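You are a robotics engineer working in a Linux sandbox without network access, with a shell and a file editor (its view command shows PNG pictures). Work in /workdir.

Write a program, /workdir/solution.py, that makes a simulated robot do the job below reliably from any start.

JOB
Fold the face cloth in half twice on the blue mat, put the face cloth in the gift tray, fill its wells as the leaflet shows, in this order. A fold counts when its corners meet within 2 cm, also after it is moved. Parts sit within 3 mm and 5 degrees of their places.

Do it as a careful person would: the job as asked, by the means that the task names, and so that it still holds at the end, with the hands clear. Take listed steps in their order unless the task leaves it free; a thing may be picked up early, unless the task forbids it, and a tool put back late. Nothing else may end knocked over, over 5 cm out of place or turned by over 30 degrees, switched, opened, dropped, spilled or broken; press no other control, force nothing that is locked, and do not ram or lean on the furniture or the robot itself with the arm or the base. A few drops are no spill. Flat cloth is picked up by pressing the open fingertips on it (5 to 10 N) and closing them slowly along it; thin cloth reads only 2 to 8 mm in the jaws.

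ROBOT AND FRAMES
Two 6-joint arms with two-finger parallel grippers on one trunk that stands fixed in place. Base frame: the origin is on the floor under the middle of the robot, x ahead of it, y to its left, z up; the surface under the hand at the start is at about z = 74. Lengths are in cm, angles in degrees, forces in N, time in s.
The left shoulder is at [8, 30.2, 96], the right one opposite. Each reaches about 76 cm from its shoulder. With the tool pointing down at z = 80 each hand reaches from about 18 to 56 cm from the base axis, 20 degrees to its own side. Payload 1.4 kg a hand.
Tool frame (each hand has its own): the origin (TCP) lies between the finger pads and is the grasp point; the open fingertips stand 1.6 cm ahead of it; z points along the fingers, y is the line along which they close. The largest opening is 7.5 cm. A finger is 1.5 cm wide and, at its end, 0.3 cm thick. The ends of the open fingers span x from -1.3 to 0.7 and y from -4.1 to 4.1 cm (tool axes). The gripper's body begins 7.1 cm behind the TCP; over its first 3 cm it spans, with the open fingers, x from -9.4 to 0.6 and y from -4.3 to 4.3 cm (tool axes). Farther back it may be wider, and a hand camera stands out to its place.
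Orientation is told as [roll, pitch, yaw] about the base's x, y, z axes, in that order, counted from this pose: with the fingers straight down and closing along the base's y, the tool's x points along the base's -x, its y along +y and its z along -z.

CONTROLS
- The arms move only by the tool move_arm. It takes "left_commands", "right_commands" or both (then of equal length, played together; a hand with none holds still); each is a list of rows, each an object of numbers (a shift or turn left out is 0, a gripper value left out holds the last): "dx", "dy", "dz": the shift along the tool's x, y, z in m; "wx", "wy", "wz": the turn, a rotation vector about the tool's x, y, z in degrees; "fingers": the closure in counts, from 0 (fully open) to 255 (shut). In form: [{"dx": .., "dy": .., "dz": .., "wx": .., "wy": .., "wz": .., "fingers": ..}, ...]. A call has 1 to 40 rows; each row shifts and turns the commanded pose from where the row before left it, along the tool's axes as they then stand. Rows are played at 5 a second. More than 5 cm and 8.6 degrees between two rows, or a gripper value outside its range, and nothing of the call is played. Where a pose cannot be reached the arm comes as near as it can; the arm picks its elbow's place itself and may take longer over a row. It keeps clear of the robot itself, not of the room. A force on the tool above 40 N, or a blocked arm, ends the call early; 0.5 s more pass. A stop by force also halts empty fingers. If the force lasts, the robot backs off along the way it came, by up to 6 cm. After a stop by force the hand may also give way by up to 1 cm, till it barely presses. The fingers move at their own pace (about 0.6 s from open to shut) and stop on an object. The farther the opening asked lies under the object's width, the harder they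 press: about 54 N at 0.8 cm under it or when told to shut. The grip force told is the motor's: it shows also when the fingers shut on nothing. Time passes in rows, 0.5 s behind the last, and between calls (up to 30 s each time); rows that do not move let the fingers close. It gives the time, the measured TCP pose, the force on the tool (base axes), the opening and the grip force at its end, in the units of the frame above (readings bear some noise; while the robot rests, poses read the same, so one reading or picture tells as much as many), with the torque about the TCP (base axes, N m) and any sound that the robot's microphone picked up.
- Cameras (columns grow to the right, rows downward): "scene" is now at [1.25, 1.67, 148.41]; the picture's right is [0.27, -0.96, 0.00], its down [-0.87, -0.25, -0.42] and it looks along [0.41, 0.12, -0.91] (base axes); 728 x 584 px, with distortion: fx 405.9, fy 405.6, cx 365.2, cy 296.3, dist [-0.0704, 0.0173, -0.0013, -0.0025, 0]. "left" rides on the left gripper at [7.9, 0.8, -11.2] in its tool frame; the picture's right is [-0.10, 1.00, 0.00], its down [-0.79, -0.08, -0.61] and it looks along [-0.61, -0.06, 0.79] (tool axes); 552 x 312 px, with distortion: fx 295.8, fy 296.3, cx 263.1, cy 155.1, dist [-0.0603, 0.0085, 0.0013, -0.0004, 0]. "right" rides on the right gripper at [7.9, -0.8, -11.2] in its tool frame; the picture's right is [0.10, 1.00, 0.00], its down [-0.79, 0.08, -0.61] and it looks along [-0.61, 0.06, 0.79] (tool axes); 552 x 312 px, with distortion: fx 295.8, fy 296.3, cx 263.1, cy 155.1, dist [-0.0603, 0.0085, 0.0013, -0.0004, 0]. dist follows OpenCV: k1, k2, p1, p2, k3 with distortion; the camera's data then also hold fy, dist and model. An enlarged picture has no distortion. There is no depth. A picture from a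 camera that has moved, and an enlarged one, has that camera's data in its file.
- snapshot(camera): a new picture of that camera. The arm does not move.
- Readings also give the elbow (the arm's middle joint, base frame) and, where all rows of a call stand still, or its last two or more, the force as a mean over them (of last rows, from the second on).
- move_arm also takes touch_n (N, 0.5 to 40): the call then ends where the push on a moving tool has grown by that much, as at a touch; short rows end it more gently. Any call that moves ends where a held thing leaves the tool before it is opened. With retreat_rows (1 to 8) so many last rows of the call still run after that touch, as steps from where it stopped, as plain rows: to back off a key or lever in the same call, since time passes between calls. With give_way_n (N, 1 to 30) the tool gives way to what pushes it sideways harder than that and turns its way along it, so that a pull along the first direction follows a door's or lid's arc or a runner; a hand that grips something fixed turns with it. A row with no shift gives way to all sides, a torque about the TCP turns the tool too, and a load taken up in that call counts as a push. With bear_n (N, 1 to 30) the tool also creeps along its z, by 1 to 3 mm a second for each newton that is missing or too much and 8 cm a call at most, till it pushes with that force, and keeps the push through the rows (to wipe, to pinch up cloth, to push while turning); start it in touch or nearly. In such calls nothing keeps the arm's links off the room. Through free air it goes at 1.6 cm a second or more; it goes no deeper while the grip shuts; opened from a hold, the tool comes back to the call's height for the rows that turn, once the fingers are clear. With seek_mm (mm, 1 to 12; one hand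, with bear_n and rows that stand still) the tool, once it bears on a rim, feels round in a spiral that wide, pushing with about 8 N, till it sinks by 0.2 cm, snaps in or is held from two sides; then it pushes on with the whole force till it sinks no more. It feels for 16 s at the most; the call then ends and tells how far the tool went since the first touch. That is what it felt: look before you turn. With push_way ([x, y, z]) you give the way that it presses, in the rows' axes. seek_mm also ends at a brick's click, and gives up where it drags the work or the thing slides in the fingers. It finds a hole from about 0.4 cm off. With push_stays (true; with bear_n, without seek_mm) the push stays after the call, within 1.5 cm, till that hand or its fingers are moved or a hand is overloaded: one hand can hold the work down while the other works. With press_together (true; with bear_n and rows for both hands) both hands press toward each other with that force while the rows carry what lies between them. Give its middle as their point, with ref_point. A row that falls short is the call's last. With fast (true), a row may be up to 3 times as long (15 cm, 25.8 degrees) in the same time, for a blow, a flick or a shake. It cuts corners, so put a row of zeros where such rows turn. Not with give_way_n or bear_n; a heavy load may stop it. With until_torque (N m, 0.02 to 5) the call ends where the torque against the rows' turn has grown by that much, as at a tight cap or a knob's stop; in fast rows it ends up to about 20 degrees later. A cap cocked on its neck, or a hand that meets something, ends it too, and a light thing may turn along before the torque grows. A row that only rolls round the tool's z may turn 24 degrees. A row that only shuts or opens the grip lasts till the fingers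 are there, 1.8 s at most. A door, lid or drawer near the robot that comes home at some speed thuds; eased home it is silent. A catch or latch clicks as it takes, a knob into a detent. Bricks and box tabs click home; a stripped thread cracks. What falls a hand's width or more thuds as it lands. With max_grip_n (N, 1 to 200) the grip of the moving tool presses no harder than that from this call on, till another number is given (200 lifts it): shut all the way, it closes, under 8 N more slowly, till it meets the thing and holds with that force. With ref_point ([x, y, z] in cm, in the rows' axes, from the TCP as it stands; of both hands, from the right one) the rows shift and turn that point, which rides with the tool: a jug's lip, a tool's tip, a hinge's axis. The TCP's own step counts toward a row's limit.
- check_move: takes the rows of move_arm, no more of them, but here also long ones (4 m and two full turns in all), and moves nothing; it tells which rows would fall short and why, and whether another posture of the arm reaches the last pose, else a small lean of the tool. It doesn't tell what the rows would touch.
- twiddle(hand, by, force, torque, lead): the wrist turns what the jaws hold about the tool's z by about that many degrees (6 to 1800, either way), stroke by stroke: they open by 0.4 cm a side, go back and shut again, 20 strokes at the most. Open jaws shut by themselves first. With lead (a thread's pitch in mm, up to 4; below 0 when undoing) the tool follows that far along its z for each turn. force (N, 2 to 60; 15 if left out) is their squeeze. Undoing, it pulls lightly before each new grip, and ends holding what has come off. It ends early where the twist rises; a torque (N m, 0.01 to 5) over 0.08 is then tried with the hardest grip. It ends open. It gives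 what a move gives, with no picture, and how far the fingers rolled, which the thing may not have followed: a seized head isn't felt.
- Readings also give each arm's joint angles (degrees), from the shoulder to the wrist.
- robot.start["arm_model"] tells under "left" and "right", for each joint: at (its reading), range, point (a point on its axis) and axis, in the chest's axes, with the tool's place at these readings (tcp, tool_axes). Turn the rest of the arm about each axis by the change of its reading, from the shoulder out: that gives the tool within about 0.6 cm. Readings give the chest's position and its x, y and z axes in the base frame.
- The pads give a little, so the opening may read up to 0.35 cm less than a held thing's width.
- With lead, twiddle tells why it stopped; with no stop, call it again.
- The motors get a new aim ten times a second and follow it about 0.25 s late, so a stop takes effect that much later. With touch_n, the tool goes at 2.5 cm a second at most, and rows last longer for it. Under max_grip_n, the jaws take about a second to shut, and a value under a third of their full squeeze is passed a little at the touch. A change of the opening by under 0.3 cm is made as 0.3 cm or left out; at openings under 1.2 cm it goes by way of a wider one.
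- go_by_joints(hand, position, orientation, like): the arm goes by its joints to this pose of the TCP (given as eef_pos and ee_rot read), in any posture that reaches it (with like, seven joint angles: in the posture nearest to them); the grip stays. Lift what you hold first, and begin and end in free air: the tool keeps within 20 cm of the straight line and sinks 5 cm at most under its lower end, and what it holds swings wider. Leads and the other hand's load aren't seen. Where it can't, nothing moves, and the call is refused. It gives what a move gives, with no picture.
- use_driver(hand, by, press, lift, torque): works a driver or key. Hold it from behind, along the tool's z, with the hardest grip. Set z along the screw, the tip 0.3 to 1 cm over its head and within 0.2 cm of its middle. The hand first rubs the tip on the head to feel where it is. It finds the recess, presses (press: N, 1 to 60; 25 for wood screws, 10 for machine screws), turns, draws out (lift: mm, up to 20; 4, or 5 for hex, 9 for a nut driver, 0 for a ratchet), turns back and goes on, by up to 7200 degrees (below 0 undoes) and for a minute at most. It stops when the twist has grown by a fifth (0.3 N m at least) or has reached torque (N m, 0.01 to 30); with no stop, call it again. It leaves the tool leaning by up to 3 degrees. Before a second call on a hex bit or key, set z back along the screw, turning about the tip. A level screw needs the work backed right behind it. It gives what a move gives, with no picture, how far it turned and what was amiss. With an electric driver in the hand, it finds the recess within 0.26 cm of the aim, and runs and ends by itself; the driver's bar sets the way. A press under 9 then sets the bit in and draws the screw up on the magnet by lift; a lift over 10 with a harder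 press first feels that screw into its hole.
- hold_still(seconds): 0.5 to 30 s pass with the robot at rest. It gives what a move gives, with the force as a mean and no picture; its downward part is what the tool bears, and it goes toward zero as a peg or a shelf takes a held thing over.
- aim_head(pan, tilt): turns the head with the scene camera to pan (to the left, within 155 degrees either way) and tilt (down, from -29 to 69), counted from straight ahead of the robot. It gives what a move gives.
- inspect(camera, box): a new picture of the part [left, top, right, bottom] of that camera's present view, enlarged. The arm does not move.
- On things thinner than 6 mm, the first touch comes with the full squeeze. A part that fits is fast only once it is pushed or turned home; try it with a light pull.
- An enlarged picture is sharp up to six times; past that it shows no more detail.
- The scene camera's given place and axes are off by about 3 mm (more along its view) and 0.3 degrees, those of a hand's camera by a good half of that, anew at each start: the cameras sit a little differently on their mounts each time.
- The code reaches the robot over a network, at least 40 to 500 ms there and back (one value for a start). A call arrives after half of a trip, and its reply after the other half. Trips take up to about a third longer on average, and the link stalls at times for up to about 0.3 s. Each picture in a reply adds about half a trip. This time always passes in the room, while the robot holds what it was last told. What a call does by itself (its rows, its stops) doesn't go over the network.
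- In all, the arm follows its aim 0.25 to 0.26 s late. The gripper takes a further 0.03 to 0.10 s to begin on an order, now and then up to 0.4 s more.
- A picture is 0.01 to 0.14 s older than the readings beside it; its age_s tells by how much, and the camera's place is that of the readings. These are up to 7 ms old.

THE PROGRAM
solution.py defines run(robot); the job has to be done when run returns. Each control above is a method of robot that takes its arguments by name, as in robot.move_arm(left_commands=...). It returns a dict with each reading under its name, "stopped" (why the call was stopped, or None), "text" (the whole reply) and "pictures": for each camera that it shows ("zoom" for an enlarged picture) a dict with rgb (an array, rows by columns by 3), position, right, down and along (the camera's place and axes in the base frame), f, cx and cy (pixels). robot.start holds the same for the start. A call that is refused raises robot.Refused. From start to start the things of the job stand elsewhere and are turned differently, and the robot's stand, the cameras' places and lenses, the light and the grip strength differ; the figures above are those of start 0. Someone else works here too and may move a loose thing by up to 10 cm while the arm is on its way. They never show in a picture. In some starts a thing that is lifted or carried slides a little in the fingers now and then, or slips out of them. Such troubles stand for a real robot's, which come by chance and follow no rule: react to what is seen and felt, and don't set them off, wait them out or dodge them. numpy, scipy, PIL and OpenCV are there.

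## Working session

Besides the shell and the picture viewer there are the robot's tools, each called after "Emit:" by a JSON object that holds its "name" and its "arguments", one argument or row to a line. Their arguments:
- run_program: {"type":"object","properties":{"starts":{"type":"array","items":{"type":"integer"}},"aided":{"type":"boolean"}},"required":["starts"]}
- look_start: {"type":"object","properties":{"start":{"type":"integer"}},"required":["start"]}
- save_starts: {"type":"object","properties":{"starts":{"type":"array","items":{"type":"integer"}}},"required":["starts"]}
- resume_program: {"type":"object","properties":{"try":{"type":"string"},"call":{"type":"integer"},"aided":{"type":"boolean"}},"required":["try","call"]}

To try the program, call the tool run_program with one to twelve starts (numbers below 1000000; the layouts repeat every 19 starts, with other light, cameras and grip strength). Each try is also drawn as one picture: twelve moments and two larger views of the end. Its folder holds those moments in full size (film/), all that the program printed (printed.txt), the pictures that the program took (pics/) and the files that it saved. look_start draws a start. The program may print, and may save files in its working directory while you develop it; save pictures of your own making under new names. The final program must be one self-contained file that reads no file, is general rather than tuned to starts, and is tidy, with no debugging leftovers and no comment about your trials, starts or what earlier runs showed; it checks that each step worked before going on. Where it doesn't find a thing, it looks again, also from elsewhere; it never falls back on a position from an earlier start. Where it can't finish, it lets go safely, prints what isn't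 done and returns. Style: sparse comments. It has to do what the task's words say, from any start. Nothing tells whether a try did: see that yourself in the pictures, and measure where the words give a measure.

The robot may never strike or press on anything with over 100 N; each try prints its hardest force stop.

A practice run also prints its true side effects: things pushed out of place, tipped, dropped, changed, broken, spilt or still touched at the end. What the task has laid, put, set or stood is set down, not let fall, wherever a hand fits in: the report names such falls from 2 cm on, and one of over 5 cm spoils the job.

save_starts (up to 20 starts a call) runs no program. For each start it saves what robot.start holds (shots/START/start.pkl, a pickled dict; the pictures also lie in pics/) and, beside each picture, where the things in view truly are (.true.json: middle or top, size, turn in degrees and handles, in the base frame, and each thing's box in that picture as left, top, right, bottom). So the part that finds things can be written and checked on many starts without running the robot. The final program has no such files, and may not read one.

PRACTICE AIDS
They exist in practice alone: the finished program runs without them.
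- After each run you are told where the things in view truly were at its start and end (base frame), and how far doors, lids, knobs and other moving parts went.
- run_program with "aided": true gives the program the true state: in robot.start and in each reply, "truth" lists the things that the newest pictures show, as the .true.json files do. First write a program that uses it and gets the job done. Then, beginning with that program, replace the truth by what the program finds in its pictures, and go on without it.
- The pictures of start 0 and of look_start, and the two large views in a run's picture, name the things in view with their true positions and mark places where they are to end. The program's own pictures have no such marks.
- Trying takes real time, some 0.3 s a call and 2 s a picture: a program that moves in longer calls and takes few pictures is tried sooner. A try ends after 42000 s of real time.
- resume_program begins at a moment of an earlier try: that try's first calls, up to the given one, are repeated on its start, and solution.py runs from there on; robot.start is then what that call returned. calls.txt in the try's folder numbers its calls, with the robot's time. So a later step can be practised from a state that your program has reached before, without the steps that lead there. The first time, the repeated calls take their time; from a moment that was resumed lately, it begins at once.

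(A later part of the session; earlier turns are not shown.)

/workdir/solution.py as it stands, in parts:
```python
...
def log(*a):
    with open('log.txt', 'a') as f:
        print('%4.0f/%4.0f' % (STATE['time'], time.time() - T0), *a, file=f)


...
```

Emit:
{"name": "run_program", "arguments": {
  "starts": [88,89,90,91,97,99],
  "aided": true
}}

```text
start 88: the program ran to its end; ended at 600 s after 343 calls; force stops 0; side effects: none; picture: runs/029_start88/film.png
truly, at the start (base frame, cm): face cloth middle [40.4, 30.4, 76.3], its own corners [[40.1, 38.1, 74.3], [35.7, 29.2, 74.3], [44.3, 16.9, 74.3], [46.4, 39.0, 74.5]], 31% lying open; blue mat top [62.2, 32.0, 74.0], turned 90.0 degrees; gift tray top [36.2, 0.3, 74.5], turned 95.0 degrees; gift tray middle [42.7, 0.8, 75.4], turned -85.0 degrees; bath oil bottle middle [53.3, 60.9, 78.7], turned 32.0 degrees; balm tin middle [53.8, 47.2, 75.4], turned -156.0 degrees; bath fizzer middle [31.9, 69.5, 76.1], turned -31.0 degrees; lilac soap middle [45.7, 70.8, 77.2], turned 24.0 degrees; nail brush middle [40.9, 48.1, 75.7], turned -12.0 degrees; goods board middle [47.0, 66.5, 74.4], turned -83.0 degrees
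truly, at the end (base frame, cm): face cloth middle [38.5, -0.7, 76.0], its own corners [[31.6, -4.6, 77.5], [31.5, -4.4, 74.8], [32.2, -7.0, 75.3], [31.1, -5.7, 75.2]], 25% lying open; blue mat top [62.2, 32.0, 74.0], turned 90.0 degrees; gift tray top [36.5, 0.2, 74.5], turned 94.0 degrees; gift tray middle [43.0, 0.6, 75.4], turned -86.0 degrees; bath oil bottle middle [55.2, 7.8, 78.3], turned -27.0 degrees; balm tin middle [55.7, 1.8, 75.9], turned 175.0 degrees; bath fizzer middle [56.1, -4.4, 76.1], turned -55.0 degrees; lilac soap middle [49.2, 5.9, 76.8], turned -86.0 degrees; nail brush middle [50.0, -3.5, 76.2], turned -85.0 degrees; teal t-shirt middle [47.2, -69.0, 76.2], its own corners (two of the hem, then the upper outer ends) [[42.1, -71.3, 74.3], [47.6, -68.4, 74.2], [50.4, -75.2, 74.1], [42.8, -57.5, 74.1]], the middle of its top edge [51.7, -65.5, 74.2], 22% lying open
Trying again, as stopped in row 6 (left hand): the held thing left the tool; the commanded pose is now the measured one.
The cloth is folded and in the tray, and the wells are filled.

start 89: the program ran to its end; ended at 1151 s after 743 calls; force stops 0; side effects: none; picture: runs/029_start89/film.png
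truly, at the start (base frame, cm): face cloth middle [38.1, 2.6, 76.1], its own corners [[40.6, 9.6, 74.6], [32.6, 3.9, 74.3], [35.4, -9.6, 77.2], [47.4, 8.6, 74.4]], 33% lying open; blue mat top [52.2, 12.0, 74.0], turned 90.0 degrees; gift tray top [28.7, -19.6, 74.5], turned 88.0 degrees; gift tray middle [35.2, -19.8, 75.4], turned -92.0 degrees; bath oil bottle middle [29.7, 30.3, 75.6], turned -3.0 degrees; balm tin middle [32.9, 27.0, 75.4], turned -143.0 degrees; bath fizzer middle [44.7, 52.5, 76.5], turned 172.0 degrees; nail brush middle [42.6, 45.2, 76.6], turned 162.0 degrees; goods board middle [33.0, 45.3, 74.4], turned -94.0 degrees
truly, at the end (base frame, cm): face cloth middle [30.3, -19.5, 75.9], its own corners [[25.3, -24.7, 77.0], [23.3, -25.3, 74.8], [23.6, -25.9, 75.4], [22.5, -26.2, 75.9]], 27% lying open; blue mat top [52.2, 12.0, 74.0], turned 90.0 degrees; gift tray top [28.7, -19.6, 74.5], turned 88.0 degrees; gift tray middle [35.2, -19.8, 75.4], turned -92.0 degrees; bath oil bottle middle [48.2, -14.0, 78.3], turned -134.0 degrees; balm tin middle [47.8, -19.9, 75.9], turned -142.0 degrees; bath fizzer middle [47.8, -26.3, 76.1], turned -143.0 degrees; lilac soap middle [15.5, 55.6, 75.2], turned -86.0 degrees; nail brush middle [41.7, -24.5, 76.2], turned 88.0 degrees; goods board middle [33.0, 45.3, 74.4], turned -94.0 degrees
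Trying again, as the left fingers did not catch the cloth.
Trying again, as the soap is not where it was.
Trying again, as the soap is not where it was.
Trying again, as the soap is not where it was.
Trying again, as the soap is not where it was.
Trying again, as the soap is not where it was.
Trying again, as the soap is not where it was.
Trying again, as the fingers did not close on the soap.
Trying again, as the soap is not where it was.
Trying again, as the soap is not where it was.
Trying again, as the soap is not where it was.
Trying again, as the soap is not where it was.
Trying again, as the soap is not where it was.
Trying again, as the soap is not where it was.
Stopped, as the soap is not where it was. Not done: soap into its well.

start 90: the program ran to its end; ended at 1031 s after 626 calls; force stops 0; side effects: none; picture: runs/029_start90/film.png
truly, at the start (base frame, cm): face cloth middle [40.7, 14.9, 76.1], its own corners [[43.8, 22.1, 74.5], [35.3, 16.6, 74.3], [37.4, 1.2, 74.3], [50.2, 19.7, 74.4]], 34% lying open; blue mat top [52.2, 17.0, 74.0], turned 90.0 degrees; gift tray top [29.1, -18.8, 74.5], turned 90.0 degrees; gift tray middle [35.6, -18.7, 75.4], turned -90.0 degrees; bath oil bottle middle [36.1, 50.5, 78.7], turned -37.0 degrees; balm tin middle [38.3, 34.9, 75.9], turned 85.0 degrees; bath fizzer middle [31.2, 57.5, 76.5], turned -31.0 degrees; lilac soap middle [43.5, 58.6, 75.2], turned -30.0 degrees; nail brush middle [25.9, 37.6, 76.3], turned 70.0 degrees; goods board middle [34.7, 47.5, 74.4], turned -106.0 degrees; gift set leaflet middle [68.7, 15.8, 87.3], turned -106.0 degrees
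truly, at the end (base frame, cm): face cloth middle [30.3, -18.6, 75.9], its own corners [[24.6, -24.9, 78.1], [25.6, -24.7, 75.8], [24.2, -25.3, 76.0], [23.4, -25.4, 76.6]], 25% lying open; blue mat top [52.2, 17.0, 74.0], turned 90.0 degrees; gift tray top [29.2, -18.8, 74.5], turned 90.0 degrees; gift tray middle [35.7, -18.7, 75.4], turned -90.0 degrees; bath oil bottle middle [48.4, -12.4, 78.3], turned -81.0 degrees; balm tin middle [48.2, -18.3, 75.9], turned 8.0 degrees; bath fizzer middle [48.4, -24.8, 76.1], turned -33.0 degrees; lilac soap middle [43.5, 58.6, 75.2], turned -30.0 degrees; nail brush middle [42.3, -23.4, 76.8], turned 91.0 degrees
Trying again, as the fizzer is not where it was.
Trying again, as the brush does not sit in its well.
Trying again, as the brush is not where it was.
Trying again, as the brush is not where it was.
Trying again, as the brush is out of reach.
Trying again, as the fingers did not close on the brush.
Trying again, as the brush is out of reach.
Trying again, as the brush is out of reach.
Trying again, as the brush is not where it was.
Trying again, as the fingers did not close on the brush.
Trying again, as the brush is not where it was.
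Trying again, as the fingers did not close on the brush.
Trying again, as the fingers did not close on the brush.
Stopped, as the brush is out of reach. Not done: brush into its well, soap into its well.

start 91: the program ran to its end; ended at 516 s after 297 calls; force stops 0; side effects: none; picture: runs/029_start91/film.png
truly, at the start (base frame, cm): face cloth middle [32.1, 27.2, 76.2], its own corners [[36.8, 32.5, 74.6], [27.0, 29.7, 74.3], [26.6, 14.2, 74.3], [42.4, 30.4, 74.4]], 33% lying open; blue mat top [52.2, 27.0, 74.0], turned 90.0 degrees; gift tray top [30.3, -6.2, 74.5], turned 88.0 degrees; gift tray middle [36.8, -6.4, 75.4], turned -92.0 degrees; bath oil bottle middle [43.2, 43.4, 77.8], turned 32.0 degrees; balm tin middle [24.0, 53.2, 76.3], turned -88.0 degrees; bath fizzer middle [26.1, 66.4, 76.5], turned 53.0 degrees; lilac soap middle [45.5, 62.4, 77.2], turned 78.0 degrees; nail brush middle [38.9, 51.6, 76.6], turned -37.0 degrees; goods board middle [32.9, 58.5, 74.4], turned -88.0 degrees
truly, at the end (base frame, cm): face cloth middle [31.6, -6.0, 75.7], its own corners [[24.0, -10.7, 76.6], [25.1, -11.6, 74.8], [25.1, -12.6, 75.3], [23.8, -11.8, 75.6]], 27% lying open; blue mat top [52.2, 27.0, 74.0], turned 90.0 degrees; gift tray top [30.3, -6.2, 74.5], turned 88.0 degrees; gift tray middle [36.8, -6.4, 75.4], turned -92.0 degrees; bath oil bottle middle [49.7, -0.6, 78.3], turned 2.0 degrees; balm tin middle [49.5, -6.6, 75.9], turned -132.0 degrees; bath fizzer middle [49.4, -13.0, 76.1], turned 8.0 degrees; lilac soap middle [43.6, -1.8, 76.8], turned -91.0 degrees; nail brush middle [43.3, -11.4, 76.2], turned -92.0 degrees; teal t-shirt middle [37.2, -74.0, 76.2], its own corners (two of the hem,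 then the upper outer ends) [[32.2, -76.3, 74.3], [37.6, -73.4, 74.2], [40.5, -80.2, 74.1], [32.8, -62.5, 74.1]], the middle of its top edge [41.7, -70.5, 74.2], 22% lying open; goods board middle [32.9, 58.5, 74.4], turned -88.0 degrees
The cloth is folded and in the tray, and the wells are filled.

start 97: the program ran to its end; ended at 588 s after 351 calls; force stops 0; side effects: none; picture: runs/029_start97/film.png
truly, at the start (base frame, cm): face cloth middle [37.6, 26.1, 76.2], its own corners [[39.1, 33.0, 74.3], [32.2, 25.8, 74.3], [38.3, 12.5, 74.8], [45.4, 33.9, 74.4]], 33% lying open; blue mat top [52.2, 32.0, 74.0], turned 90.0 degrees; gift tray top [26.8, 0.9, 74.5], turned 96.0 degrees; gift tray middle [33.3, 1.6, 75.4], turned -84.0 degrees; bath oil bottle middle [38.3, 64.3, 78.7], turned 126.0 degrees; balm tin middle [34.3, 51.0, 75.4], turned 40.0 degrees; bath fizzer middle [30.9, 69.9, 76.5], turned 87.0 degrees; lilac soap middle [42.8, 74.5, 77.2], turned -133.0 degrees; nail brush middle [28.9, 59.2, 76.6], turned 22.0 degrees; goods board middle [33.5, 64.6, 74.4], turned -85.0 degrees
truly, at the end (base frame, cm): face cloth middle [26.4, 1.3, 75.8], its own corners [[32.5, 7.8, 77.0], [30.8, 7.3, 74.8], [31.1, 8.2, 75.1], [32.7, 8.4, 75.0]], 26% lying open; blue mat top [52.2, 32.0, 74.0], turned 90.0 degrees; gift tray top [26.8, 0.9, 74.5], turned 96.0 degrees; gift tray middle [33.3, 1.6, 75.4], turned -84.0 degrees; bath oil bottle middle [45.2, 9.2, 78.3], turned 127.0 degrees; balm tin middle [45.9, 3.0, 75.9], turned 9.0 degrees; bath fizzer middle [46.6, -3.1, 76.1], turned 42.0 degrees; lilac soap middle [39.4, 7.2, 76.8], turned 96.0 degrees; nail brush middle [40.4, -2.1, 76.8], turned -84.0 degrees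; teal t-shirt middle [37.2, -69.0, 76.2], its own corners (two of the hem, then the upper outer ends) [[32.1, -71.3, 74.3], [37.6, -68.4, 74.2], [40.4, -75.2, 74.1], [32.8, -57.5, 74.1]], the middle of its top edge [41.7, -65.5, 74.2], 22% lying open; goods board middle [33.5, 64.6, 74.4], turned -85.0 degrees
The cloth is folded and in the tray, and the wells are filled.

start 99: the program ran to its end; ended at 725 s after 406 calls; force stops 0; side effects: none; picture: runs/029_start99/film.png
truly, at the start (base frame, cm): face cloth middle [38.9, 7.5, 76.0], its own corners [[41.4, 14.5, 74.3], [33.5, 8.8, 74.3], [36.0, -6.6, 74.3], [49.2, 13.2, 74.4]], 35% lying open; blue mat top [52.2, 12.0, 74.0], turned 90.0 degrees; gift tray top [28.5, -18.9, 74.5], turned 98.0 degrees; gift tray middle [35.0, -18.0, 75.4], turned -82.0 degrees; bath oil bottle middle [27.8, 30.5, 77.8], turned 175.0 degrees; balm tin middle [36.3, 29.6, 75.4], turned -171.0 degrees; bath fizzer middle [40.6, 51.4, 76.5], turned -91.0 degrees; lilac soap middle [27.6, 53.6, 77.2], turned -163.0 degrees; nail brush middle [34.5, 36.7, 76.6], turned 157.0 degrees; goods board middle [35.8, 45.3, 74.4], turned -90.0 degrees
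truly, at the end (base frame, cm): face cloth middle [29.9, -19.3, 75.7], its own corners [[23.2, -24.4, 76.4], [24.4, -26.7, 74.8], [24.5, -27.4, 75.5], [23.0, -25.7, 75.9]], 28% lying open; blue mat top [52.2, 12.0, 74.0], turned 90.0 degrees; gift tray top [28.7, -19.3, 74.5], turned 98.0 degrees; gift tray middle [35.2, -18.4, 75.4], turned -82.0 degrees; bath oil bottle middle [47.0, -10.4, 78.3], turned 55.0 degrees; balm tin middle [47.8, -16.7, 75.9], turned 84.0 degrees; bath fizzer middle [48.5, -22.7, 76.1], turned -32.0 degrees; lilac soap middle [41.0, -12.7, 76.8], turned -83.0 degrees; nail brush middle [42.4, -22.0, 76.2], turned 98.0 degrees
Trying again, as the fizzer is not where it was.
Trying again, as the soap did not go into its well.
The cloth is folded and in the tray, and the wells are filled.
```

```bash
cd /workdir; cat > tools/keep.sh <<'E'
#!/bin/bash
# keep.sh RUN: copy logs and pkls
cd /workdir; for d in runs/$1_start*; do n=${d##*start}; mkdir -p data/r$1_$n; cp $d/log.txt $d/*.pkl data/r$1_$n/ 2>/dev/null; done
E
chmod +x tools/keep.sh; tools/keep.sh 029; cp solution.py old/sol_029.py; for n in 88 89 90 91 97 99; do echo "--- $n"; sed 's#/ *[0-9]* # #' runs/029_start$n/log.txt | grep -E "layout|== (fold|to_|end)|PRINT Trying.*(cloth|left)|sighted|plan_drag$|< corner_leads|< pinch|< laid" | cut -c1-230; done
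```

```text
--- 88
   0 layout 12
  69 > plan_drag
  82     sighted left -0.04 [47.  36.1 74. ] -167 lean 0
  95 < pinch [-0.1  0.  -0.1]
 107 > plan_drag
 120     sighted left -0.25 [47.1 18.  74. ] 144 lean 0
 132 < pinch [ 0.   0.1 -0.1]
 170     sighted right 0.04 [43.9 16.3 74. ] 147 lean 30
 186 < pinch [0.  0.2 1.1]
 186     sighted left -0.26 [49.4 39.2 74. ] -186 lean 10
 197 < pinch [ 0. -0.  0.]
 210 < laid_corners [[28.4 12.8] [25.1 40.1]]
 216 < corner_leads [ 0.2 -0.3]
 219 < corner_leads [ 0.2 -0.3]
 232 == fold_once [[24.9,40.7,74.3],[28.1,13.6,74.4],[30.2,12.3,75.5],[24.2,39.2,75.6]] o0.52 t75.7 1 2-1(1.9 -1.5) 3-0(-0.9 -1.4) max 2.5
 242     sighted left 1.21 [28.2 39.9 74. ] -83 lean -15
 254 < pinch [-0.  -0.   0.1]
 258     sighted left none [32.1 12.2 74. ] -83 lean -15
 272 == fold_twice [[29.3,15.2,77.8],[28.1,13.6,74.4],[30.1,12.3,74.9],[28.1,12.8,75.3]] o0.28 t78.5 1 1-0(-1.4 -1.4) 2-1(1.8 -1.5) 3-0(-1.5 -2.2) 3-2(-1.9 0.8) max 3.0
 285     sighted left 0.55 [27.8 15.5 74. ] 8 lean 0
 298 < pinch [ 0.   0.1 -0. ]
 325 == to_tray [[31.4,-4.3,77.5],[31.2,-4.1,74.8],[31.9,-6.6,75.4],[30.8,-5.4,75.3]] o0.25 t78.4 1 1-0(-0.2 0.2) 2-1(0.5 -2.5) 3-0(-0.7 -1.1) 3-2(-1.0 1.3) max 2.6
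 395 PRINT Trying again, as stopped in row 6 (left hand): the held thing left the tool; the commanded pose is now the measured one.
 593 == end tin [0 1] fizzer [0 2] bottle [0 1] brush [1 0] soap [0 1] [[31.6,-4.6,77.5],[31.5,-4.4,74.8],[32.2,-7.0,75.3],[31.1,-5.7,75.2]] o0.25 t78.4 1-0(-0.1 0.2) 2-1(0.7 -2.6) 3-0(-0.5 -1.1) 3-2(-1.1 1.3) max 2.7
--- 89
   0 layout 13
  77 > plan_drag
  88     sighted left 0.05 [46.7  6.4 74. ] -177 lean 0
 101 < pinch [0.  0.1 0.1]
 142     sighted right 0.05 [45.7 -5.  74. ] 184 lean 20
 153 < pinch [-0.  -0.   0.4]
 153     sighted left 0.28 [44.2 17.7 74. ] -185 lean 10
 163 < pinch [ 0.   0.1 -0. ]
 174 < laid_corners [[31.1 -5.7] [31.  22. ]]
 180 < corner_leads [ 1.3 -1.4]
 182 < corner_leads [ 1.2 -1.4]
 194 == fold_once [[31.8,22.3,74.3],[31.6,-5.4,74.3],[32.4,-6.7,75.7],[30.0,20.7,75.4]] o0.52 t75.7 1 2-1(0.8 -1.3) 3-0(-1.8 -1.6) max 2.4
 204     sighted left 0.68 [33.9 21.6 74. ] -89 lean 15
 213 PRINT Trying again, as the left fingers did not catch the cloth.
 231     sighted left 0.57 [33.8 21.3 74. ] -89 lean 15
 247 < pinch [-0.1 -0.1 -0.2]
 251     sighted left none [34.8 -6.2 74. ] -89 lean 15
 271 == fold_twice [[33.6,-4.2,76.5],[31.4,-5.1,74.3],[31.8,-5.8,74.9],[31.5,-6.5,76.3]] o0.26 t79.2 1 1-0(-2.2 -0.9) 2-1(0.4 -0.7) 3-0(-2.2 -2.3) 3-2(-0.3 -0.7) max 3.1
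 281     sighted right 0.69 [30.7 -2.3 74. ] 1 lean 0
 292 < pinch [ 0.1 -0.2  0.3]
 314 == to_tray [[25.3,-24.7,77.0],[23.3,-25.3,74.8],[23.6,-25.9,75.4],[22.5,-26.2,75.9]] o0.27 t78.8 1 1-0(-2.0 -0.7) 2-1(0.3 -0.6) 3-0(-2.8 -1.6) 3-2(-1.1 -0.3) max 3.2
1149 == end tin [-1  1] fizzer [1 1] bottle [1 0] brush [1 1] soap [15.5 55.6 75.2] t90 y-86.0 [[25.3,-24.7,77.0],[23.3,-25.3,74.8],[23.6,-25.9,75.4],[22.5,-26.2,75.9]] o0.27 t78.8 1-0(-2.0 -0.6) 2-1(0.3 -0.6) 3-0(-2.8 -1.5) 3-2(-
--- 90
   0 layout 14
  88     sighted right -0.27 [39.8  1.8 74. ] 102 lean 20
 105 < pinch [-0.  -0.   0.6]
 105     sighted left 0.13 [50.7 17.9 74. ] -184 lean 20
 118 < pinch [-0.2 -0.1 -0. ]
 131 < laid_corners [[26.5  1.1] [27.2 28.8]]
 136 < corner_leads [ 1.5 -1. ]
 139 < corner_leads [ 1.2 -0.9]
 152 == fold_once [[26.7,28.6,74.3],[25.8,0.8,74.4],[26.3,-0.3,75.7],[25.7,27.2,75.6]] o0.51 t75.8 1 2-1(0.5 -1.1) 3-0(-1.0 -1.4) max 1.7
 162     sighted left 0.54 [30.6 28.3 74. ] -92 lean 0
 177 < pinch [-0.1 -0.  -0.3]
 182     sighted left none [30.2 -0.2 74. ] -92 lean 0
 196 == fold_twice [[26.6,0.7,76.9],[25.7,0.9,74.3],[26.1,-0.2,74.8],[25.6,-0.4,75.6]] o0.27 t77.3 1 1-0(-0.9 0.2) 2-1(0.4 -1.1) 3-0(-1.0 -1.1) 3-2(-0.5 -0.2) max 1.5
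 206     sighted right 1.04 [26.5  4.  74. ] -2 lean 0
 219 < pinch [ 0.  -0.2  0.2]
 242 == to_tray [[24.6,-24.9,78.1],[25.6,-24.7,75.8],[24.2,-25.3,76.0],[23.4,-25.4,76.6]] o0.25 t78.1 1 1-0(1.0 0.2) 2-1(-1.4 -0.6) 3-0(-1.2 -0.5) 3-2(-0.8 -0.1) max 2.3
 997 == end tin [-2  2] fizzer [0 0] bottle [0 1] brush [ 0 -1] soap [43.5 58.6 75.2] t90 y-30.0 [[24.6,-24.9,78.1],[25.6,-24.7,75.8],[24.2,-25.3,76.0],[23.4,-25.4,76.6]] o0.25 t78.1 1-0(1.0 0.2) 2-1(-1.4 -0.6) 3-0(-1.2 -0.5) 3-2(
--- 91
   0 layout 15
  58 > plan_drag
  69     sighted left 0.26 [28.7 14.2 74. ] 91 lean 0
  84 < pinch [-0.1 -0.1 -0.1]
 121     sighted right -0.05 [30.9 10.3 74. ] 122 lean 10
 138 < pinch [0.  0.1 0.2]
 138     sighted left -0.27 [42.1 28.5 74. ] -197 lean 10
 153 < pinch [ 0.   0.  -0.1]
 165 < laid_corners [[27.9  7.9] [27.3 35.2]]
 170 < corner_leads [ 0.8 -0.1]
 173 < corner_leads [ 0.8 -0.5]
 185 == fold_once [[27.0,35.3,74.3],[27.8,7.9,74.4],[28.5,6.6,75.7],[26.3,33.9,75.6]] o0.52 t75.8 1 2-1(0.7 -1.3) 3-0(-0.7 -1.4) max 1.6
 194     sighted left 0.72 [30.8 34.8 74. ] -89 lean 0
 210 < pinch [ 0.  -0.  -0.2]
 214     sighted left none [31.8  6.6 74. ] -89 lean 0
 228 == fold_twice [[27.7,7.9,76.7],[27.8,7.9,74.3],[28.2,6.7,74.9],[27.2,6.9,75.4]] o0.28 t76.8 1 1-0(0.1 -0.0) 2-1(0.4 -1.2) 3-0(-0.5 -1.0) 3-2(-1.0 0.2) max 1.3
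 240     sighted left 0.59 [27.3 10.5 74. ] -3 lean 0
 251 < pinch [ 0.  -0.  -0.2]
 277 == to_tray [[24.0,-10.7,76.6],[25.1,-11.5,74.8],[25.1,-12.6,75.3],[23.8,-11.8,75.6]] o0.27 t77.9 1 1-0(1.1 -0.8) 2-1(0.0 -1.1) 3-0(-0.2 -1.1) 3-2(-1.3 0.7) max 2.2
 510 == end tin [0 0] fizzer [1 0] bottle [0 0] brush [ 1 -2] soap [0 0] [[24.0,-10.7,76.6],[25.1,-11.6,74.8],[25.1,-12.6,75.3],[23.8,-11.8,75.6]] o0.27 t77.9 1-0(1.1 -0.9) 2-1(0.0 -1.0) 3-0(-0.2 -1.1) 3-2(-1.3 0.8) max 2.2
--- 97
   0 layout 2
  55 > plan_drag
  67     sighted left 0.00 [45.9 31.6 74. ] -172 lean 0
  83 < pinch [-0.1  0.1 -0.2]
  95 > plan_drag
 106     sighted left -0.52 [47.2 18.5 74. ] 190 lean 0
 122 < pinch [-0.1 -0.  -0.1]
 159     sighted right 0.06 [44.  16.9 74. ] 172 lean 30
 176 < pinch [-0.1  0.2  0.7]
 176     sighted left -0.09 [42.2 40.5 74. ] -168 lean 10
 192 < pinch [ 0.1  0.1 -0.1]
 204 < laid_corners [[31.3 15.7] [29.1 43. ]]
 209 < corner_leads [ 1.3 -0.6]
 210 < corner_leads [ 1.1 -0.6]
 223 == fold_once [[28.8,43.2,74.3],[31.1,16.1,74.4],[31.9,14.6,75.8],[28.2,41.9,75.6]] o0.52 t75.9 1 2-1(0.7 -1.6) 3-0(-0.7 -1.2) max 1.7
 233     sighted left 0.65 [32.8 42.8 74. ] -86 lean 0
 250 < pinch [ 0.   0.1 -0.3]
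 254     sighted left none [35.2 14.9 74. ] -86 lean 0
 266 == fold_twice [[31.4,15.9,77.0],[31.1,16.1,74.3],[31.6,14.8,74.8],[30.6,14.9,75.5]] o0.28 t77.2 1 1-0(-0.3 0.2) 2-1(0.4 -1.3) 3-0(-0.9 -0.9) 3-2(-1.0 0.2) max 1.4
 276     sighted left 0.61 [30.8 18.6 74. ] 3 lean 0
 287 < pinch [-0.  -0.1 -0.3]
 317 == to_tray [[32.5,7.8,77.0],[30.8,7.3,74.8],[31.1,8.2,75.1],[32.7,8.4,75.0]] o0.26 t77.8 1 1-0(1.7 0.3) 2-1(-0.4 -0.9) 3-0(-0.3 -0.6) 3-2(-1.6 -0.0) max 2.2
 582 == end tin [ 0 -1] fizzer [0 0] bottle [-1  1] brush [1 2] soap [1 1] [[32.5,7.8,77.0],[30.8,7.3,74.8],[31.1,8.2,75.1],[32.7,8.4,75.0]] o0.26 t77.8 1-0(-1.7 -0.5) 2-1(0.3 0.9) 3-0(0.2 0.6) 3-2(1.6 0.2) max 2.2
--- 99
   0 layout 4
  58 > plan_drag
  75     sighted left -0.21 [48.8 11.5 74. ] -188 lean 0
  88 < pinch [ 0.1  0.  -0. ]
 127     sighted right 0.16 [46.8 -0.8 74. ] 168 lean 20
 145 < pinch [-0.1  0.   0.6]
 145     sighted left -0.06 [41.5 21.7 74. ] -166 lean 10
 156 < pinch [ 0.1 -0.  -0.1]
 170 < laid_corners [[25.  -2. ] [25.7 25.9]]
 175 < corner_leads [ 1.5 -0.6]
 178 < corner_leads [ 1.  -0.3]
 190 == fold_once [[26.2,25.5,74.3],[25.1,-2.0,74.4],[25.6,-3.0,76.0],[25.0,24.0,75.5]] o0.52 t76.0 1 2-1(0.5 -1.0) 3-0(-1.2 -1.5) max 1.9
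 200     sighted left 0.28 [29.4 25.4 74. ] -92 lean 0
 218 < pinch [ 0.1 -0.  -0.3]
 223     sighted left none [28.9 -2.9 74. ] -92 lean 0
 239 == fold_twice [[24.8,-0.5,76.5],[25.1,-2.1,74.4],[25.2,-3.0,75.2],[24.3,-1.5,75.6]] o0.28 t77.1 1 1-0(0.3 -1.6) 2-1(0.1 -0.9) 3-0(-0.5 -1.0) 3-2(-0.9 1.5) max 2.5
 249     sighted right 0.35 [24.4  1.3 74. ] -4 lean 0
 265 < pinch [ 0.  -0.1  0.2]
 289 == to_tray [[23.0,-24.2,76.4],[24.2,-26.4,74.8],[24.3,-27.1,75.5],[22.8,-25.4,75.9]] o0.27 t77.7 1 1-0(0.9 -2.3) 2-1(0.0 -0.7) 3-0(-0.4 -1.2) 3-2(-1.2 1.9) max 3.2
 717 == end tin [ 0 -3] fizzer [-1  0] bottle [1 1] brush [0 0] soap [-1  0] [[23.2,-24.4,76.4],[24.4,-26.7,74.8],[24.5,-27.4,75.5],[23.0,-25.7,75.9]] o0.28 t77.7 1-0(1.2 -2.3) 2-1(0.1 -0.7) 3-0(-0.2 -1.3) 3-2(-1.5 1.7) max 3.3
```

```bash
cd /workdir; ls; ls src tools exp; wc -l src/*.py
```

```text
__pycache__
data
exp
old
pics
runs
shots
solution.py
src
start0
tab.py
tools
exp:
_r.py
common.py
e1.py
e10.py
e11.py
e12.py
e2.py
e3.py
e4.py
e5.py
e6.py
e7.py
e8.py
e9.py
full.py
glog.py
log.py
r1.py
r2.py
r3.py
survey.py

src:
a_geom.py
b_kin.py
c_motion.py
d_wood.py
e_colour.py
f_goods.py
g_clothsee.py
h_room.py
i_worker.py
j_cloth.py
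k_pack.py
z_run.py

tools:
build.sh
cl.py
ed.py
f2.py
f3.py
fake.py
full.sh
g.py
keep.sh
lib.py
mk.sh
plan.py
res.sh
sh.py
t1.py
t10.py
t11.py
t12.py
t13.py
t14.py
t15.py
t16.py
t17.py
t18.py
t19.py
t2.py
t20.py
t21.py
t22.py
t23.py
t24.py
t25.py
t26.py
t27.py
t28.py
t29.py
t3.py
t30.py
t31.py
t32.py
t33.py
t34.py
t35.py
t36.py
t37.py
t38.py
t4.py
t40.py
t41.py
t42.py
t43.py
t44.py
t45.py
t46.py
t47.py
t48.py
t49.py
t5.py
t50.py
t51.py
t6.py
t7.py
t8.py
t9.py
zp.py
   136 src/a_geom.py
    86 src/b_kin.py
   187 src/c_motion.py
   223 src/d_wood.py
    50 src/e_colour.py
   271 src/f_goods.py
   117 src/g_clothsee.py
    77 src/h_room.py
   253 src/i_worker.py
   427 src/j_cloth.py
   339 src/k_pack.py
    17 src/z_run.py
  2183 total
```

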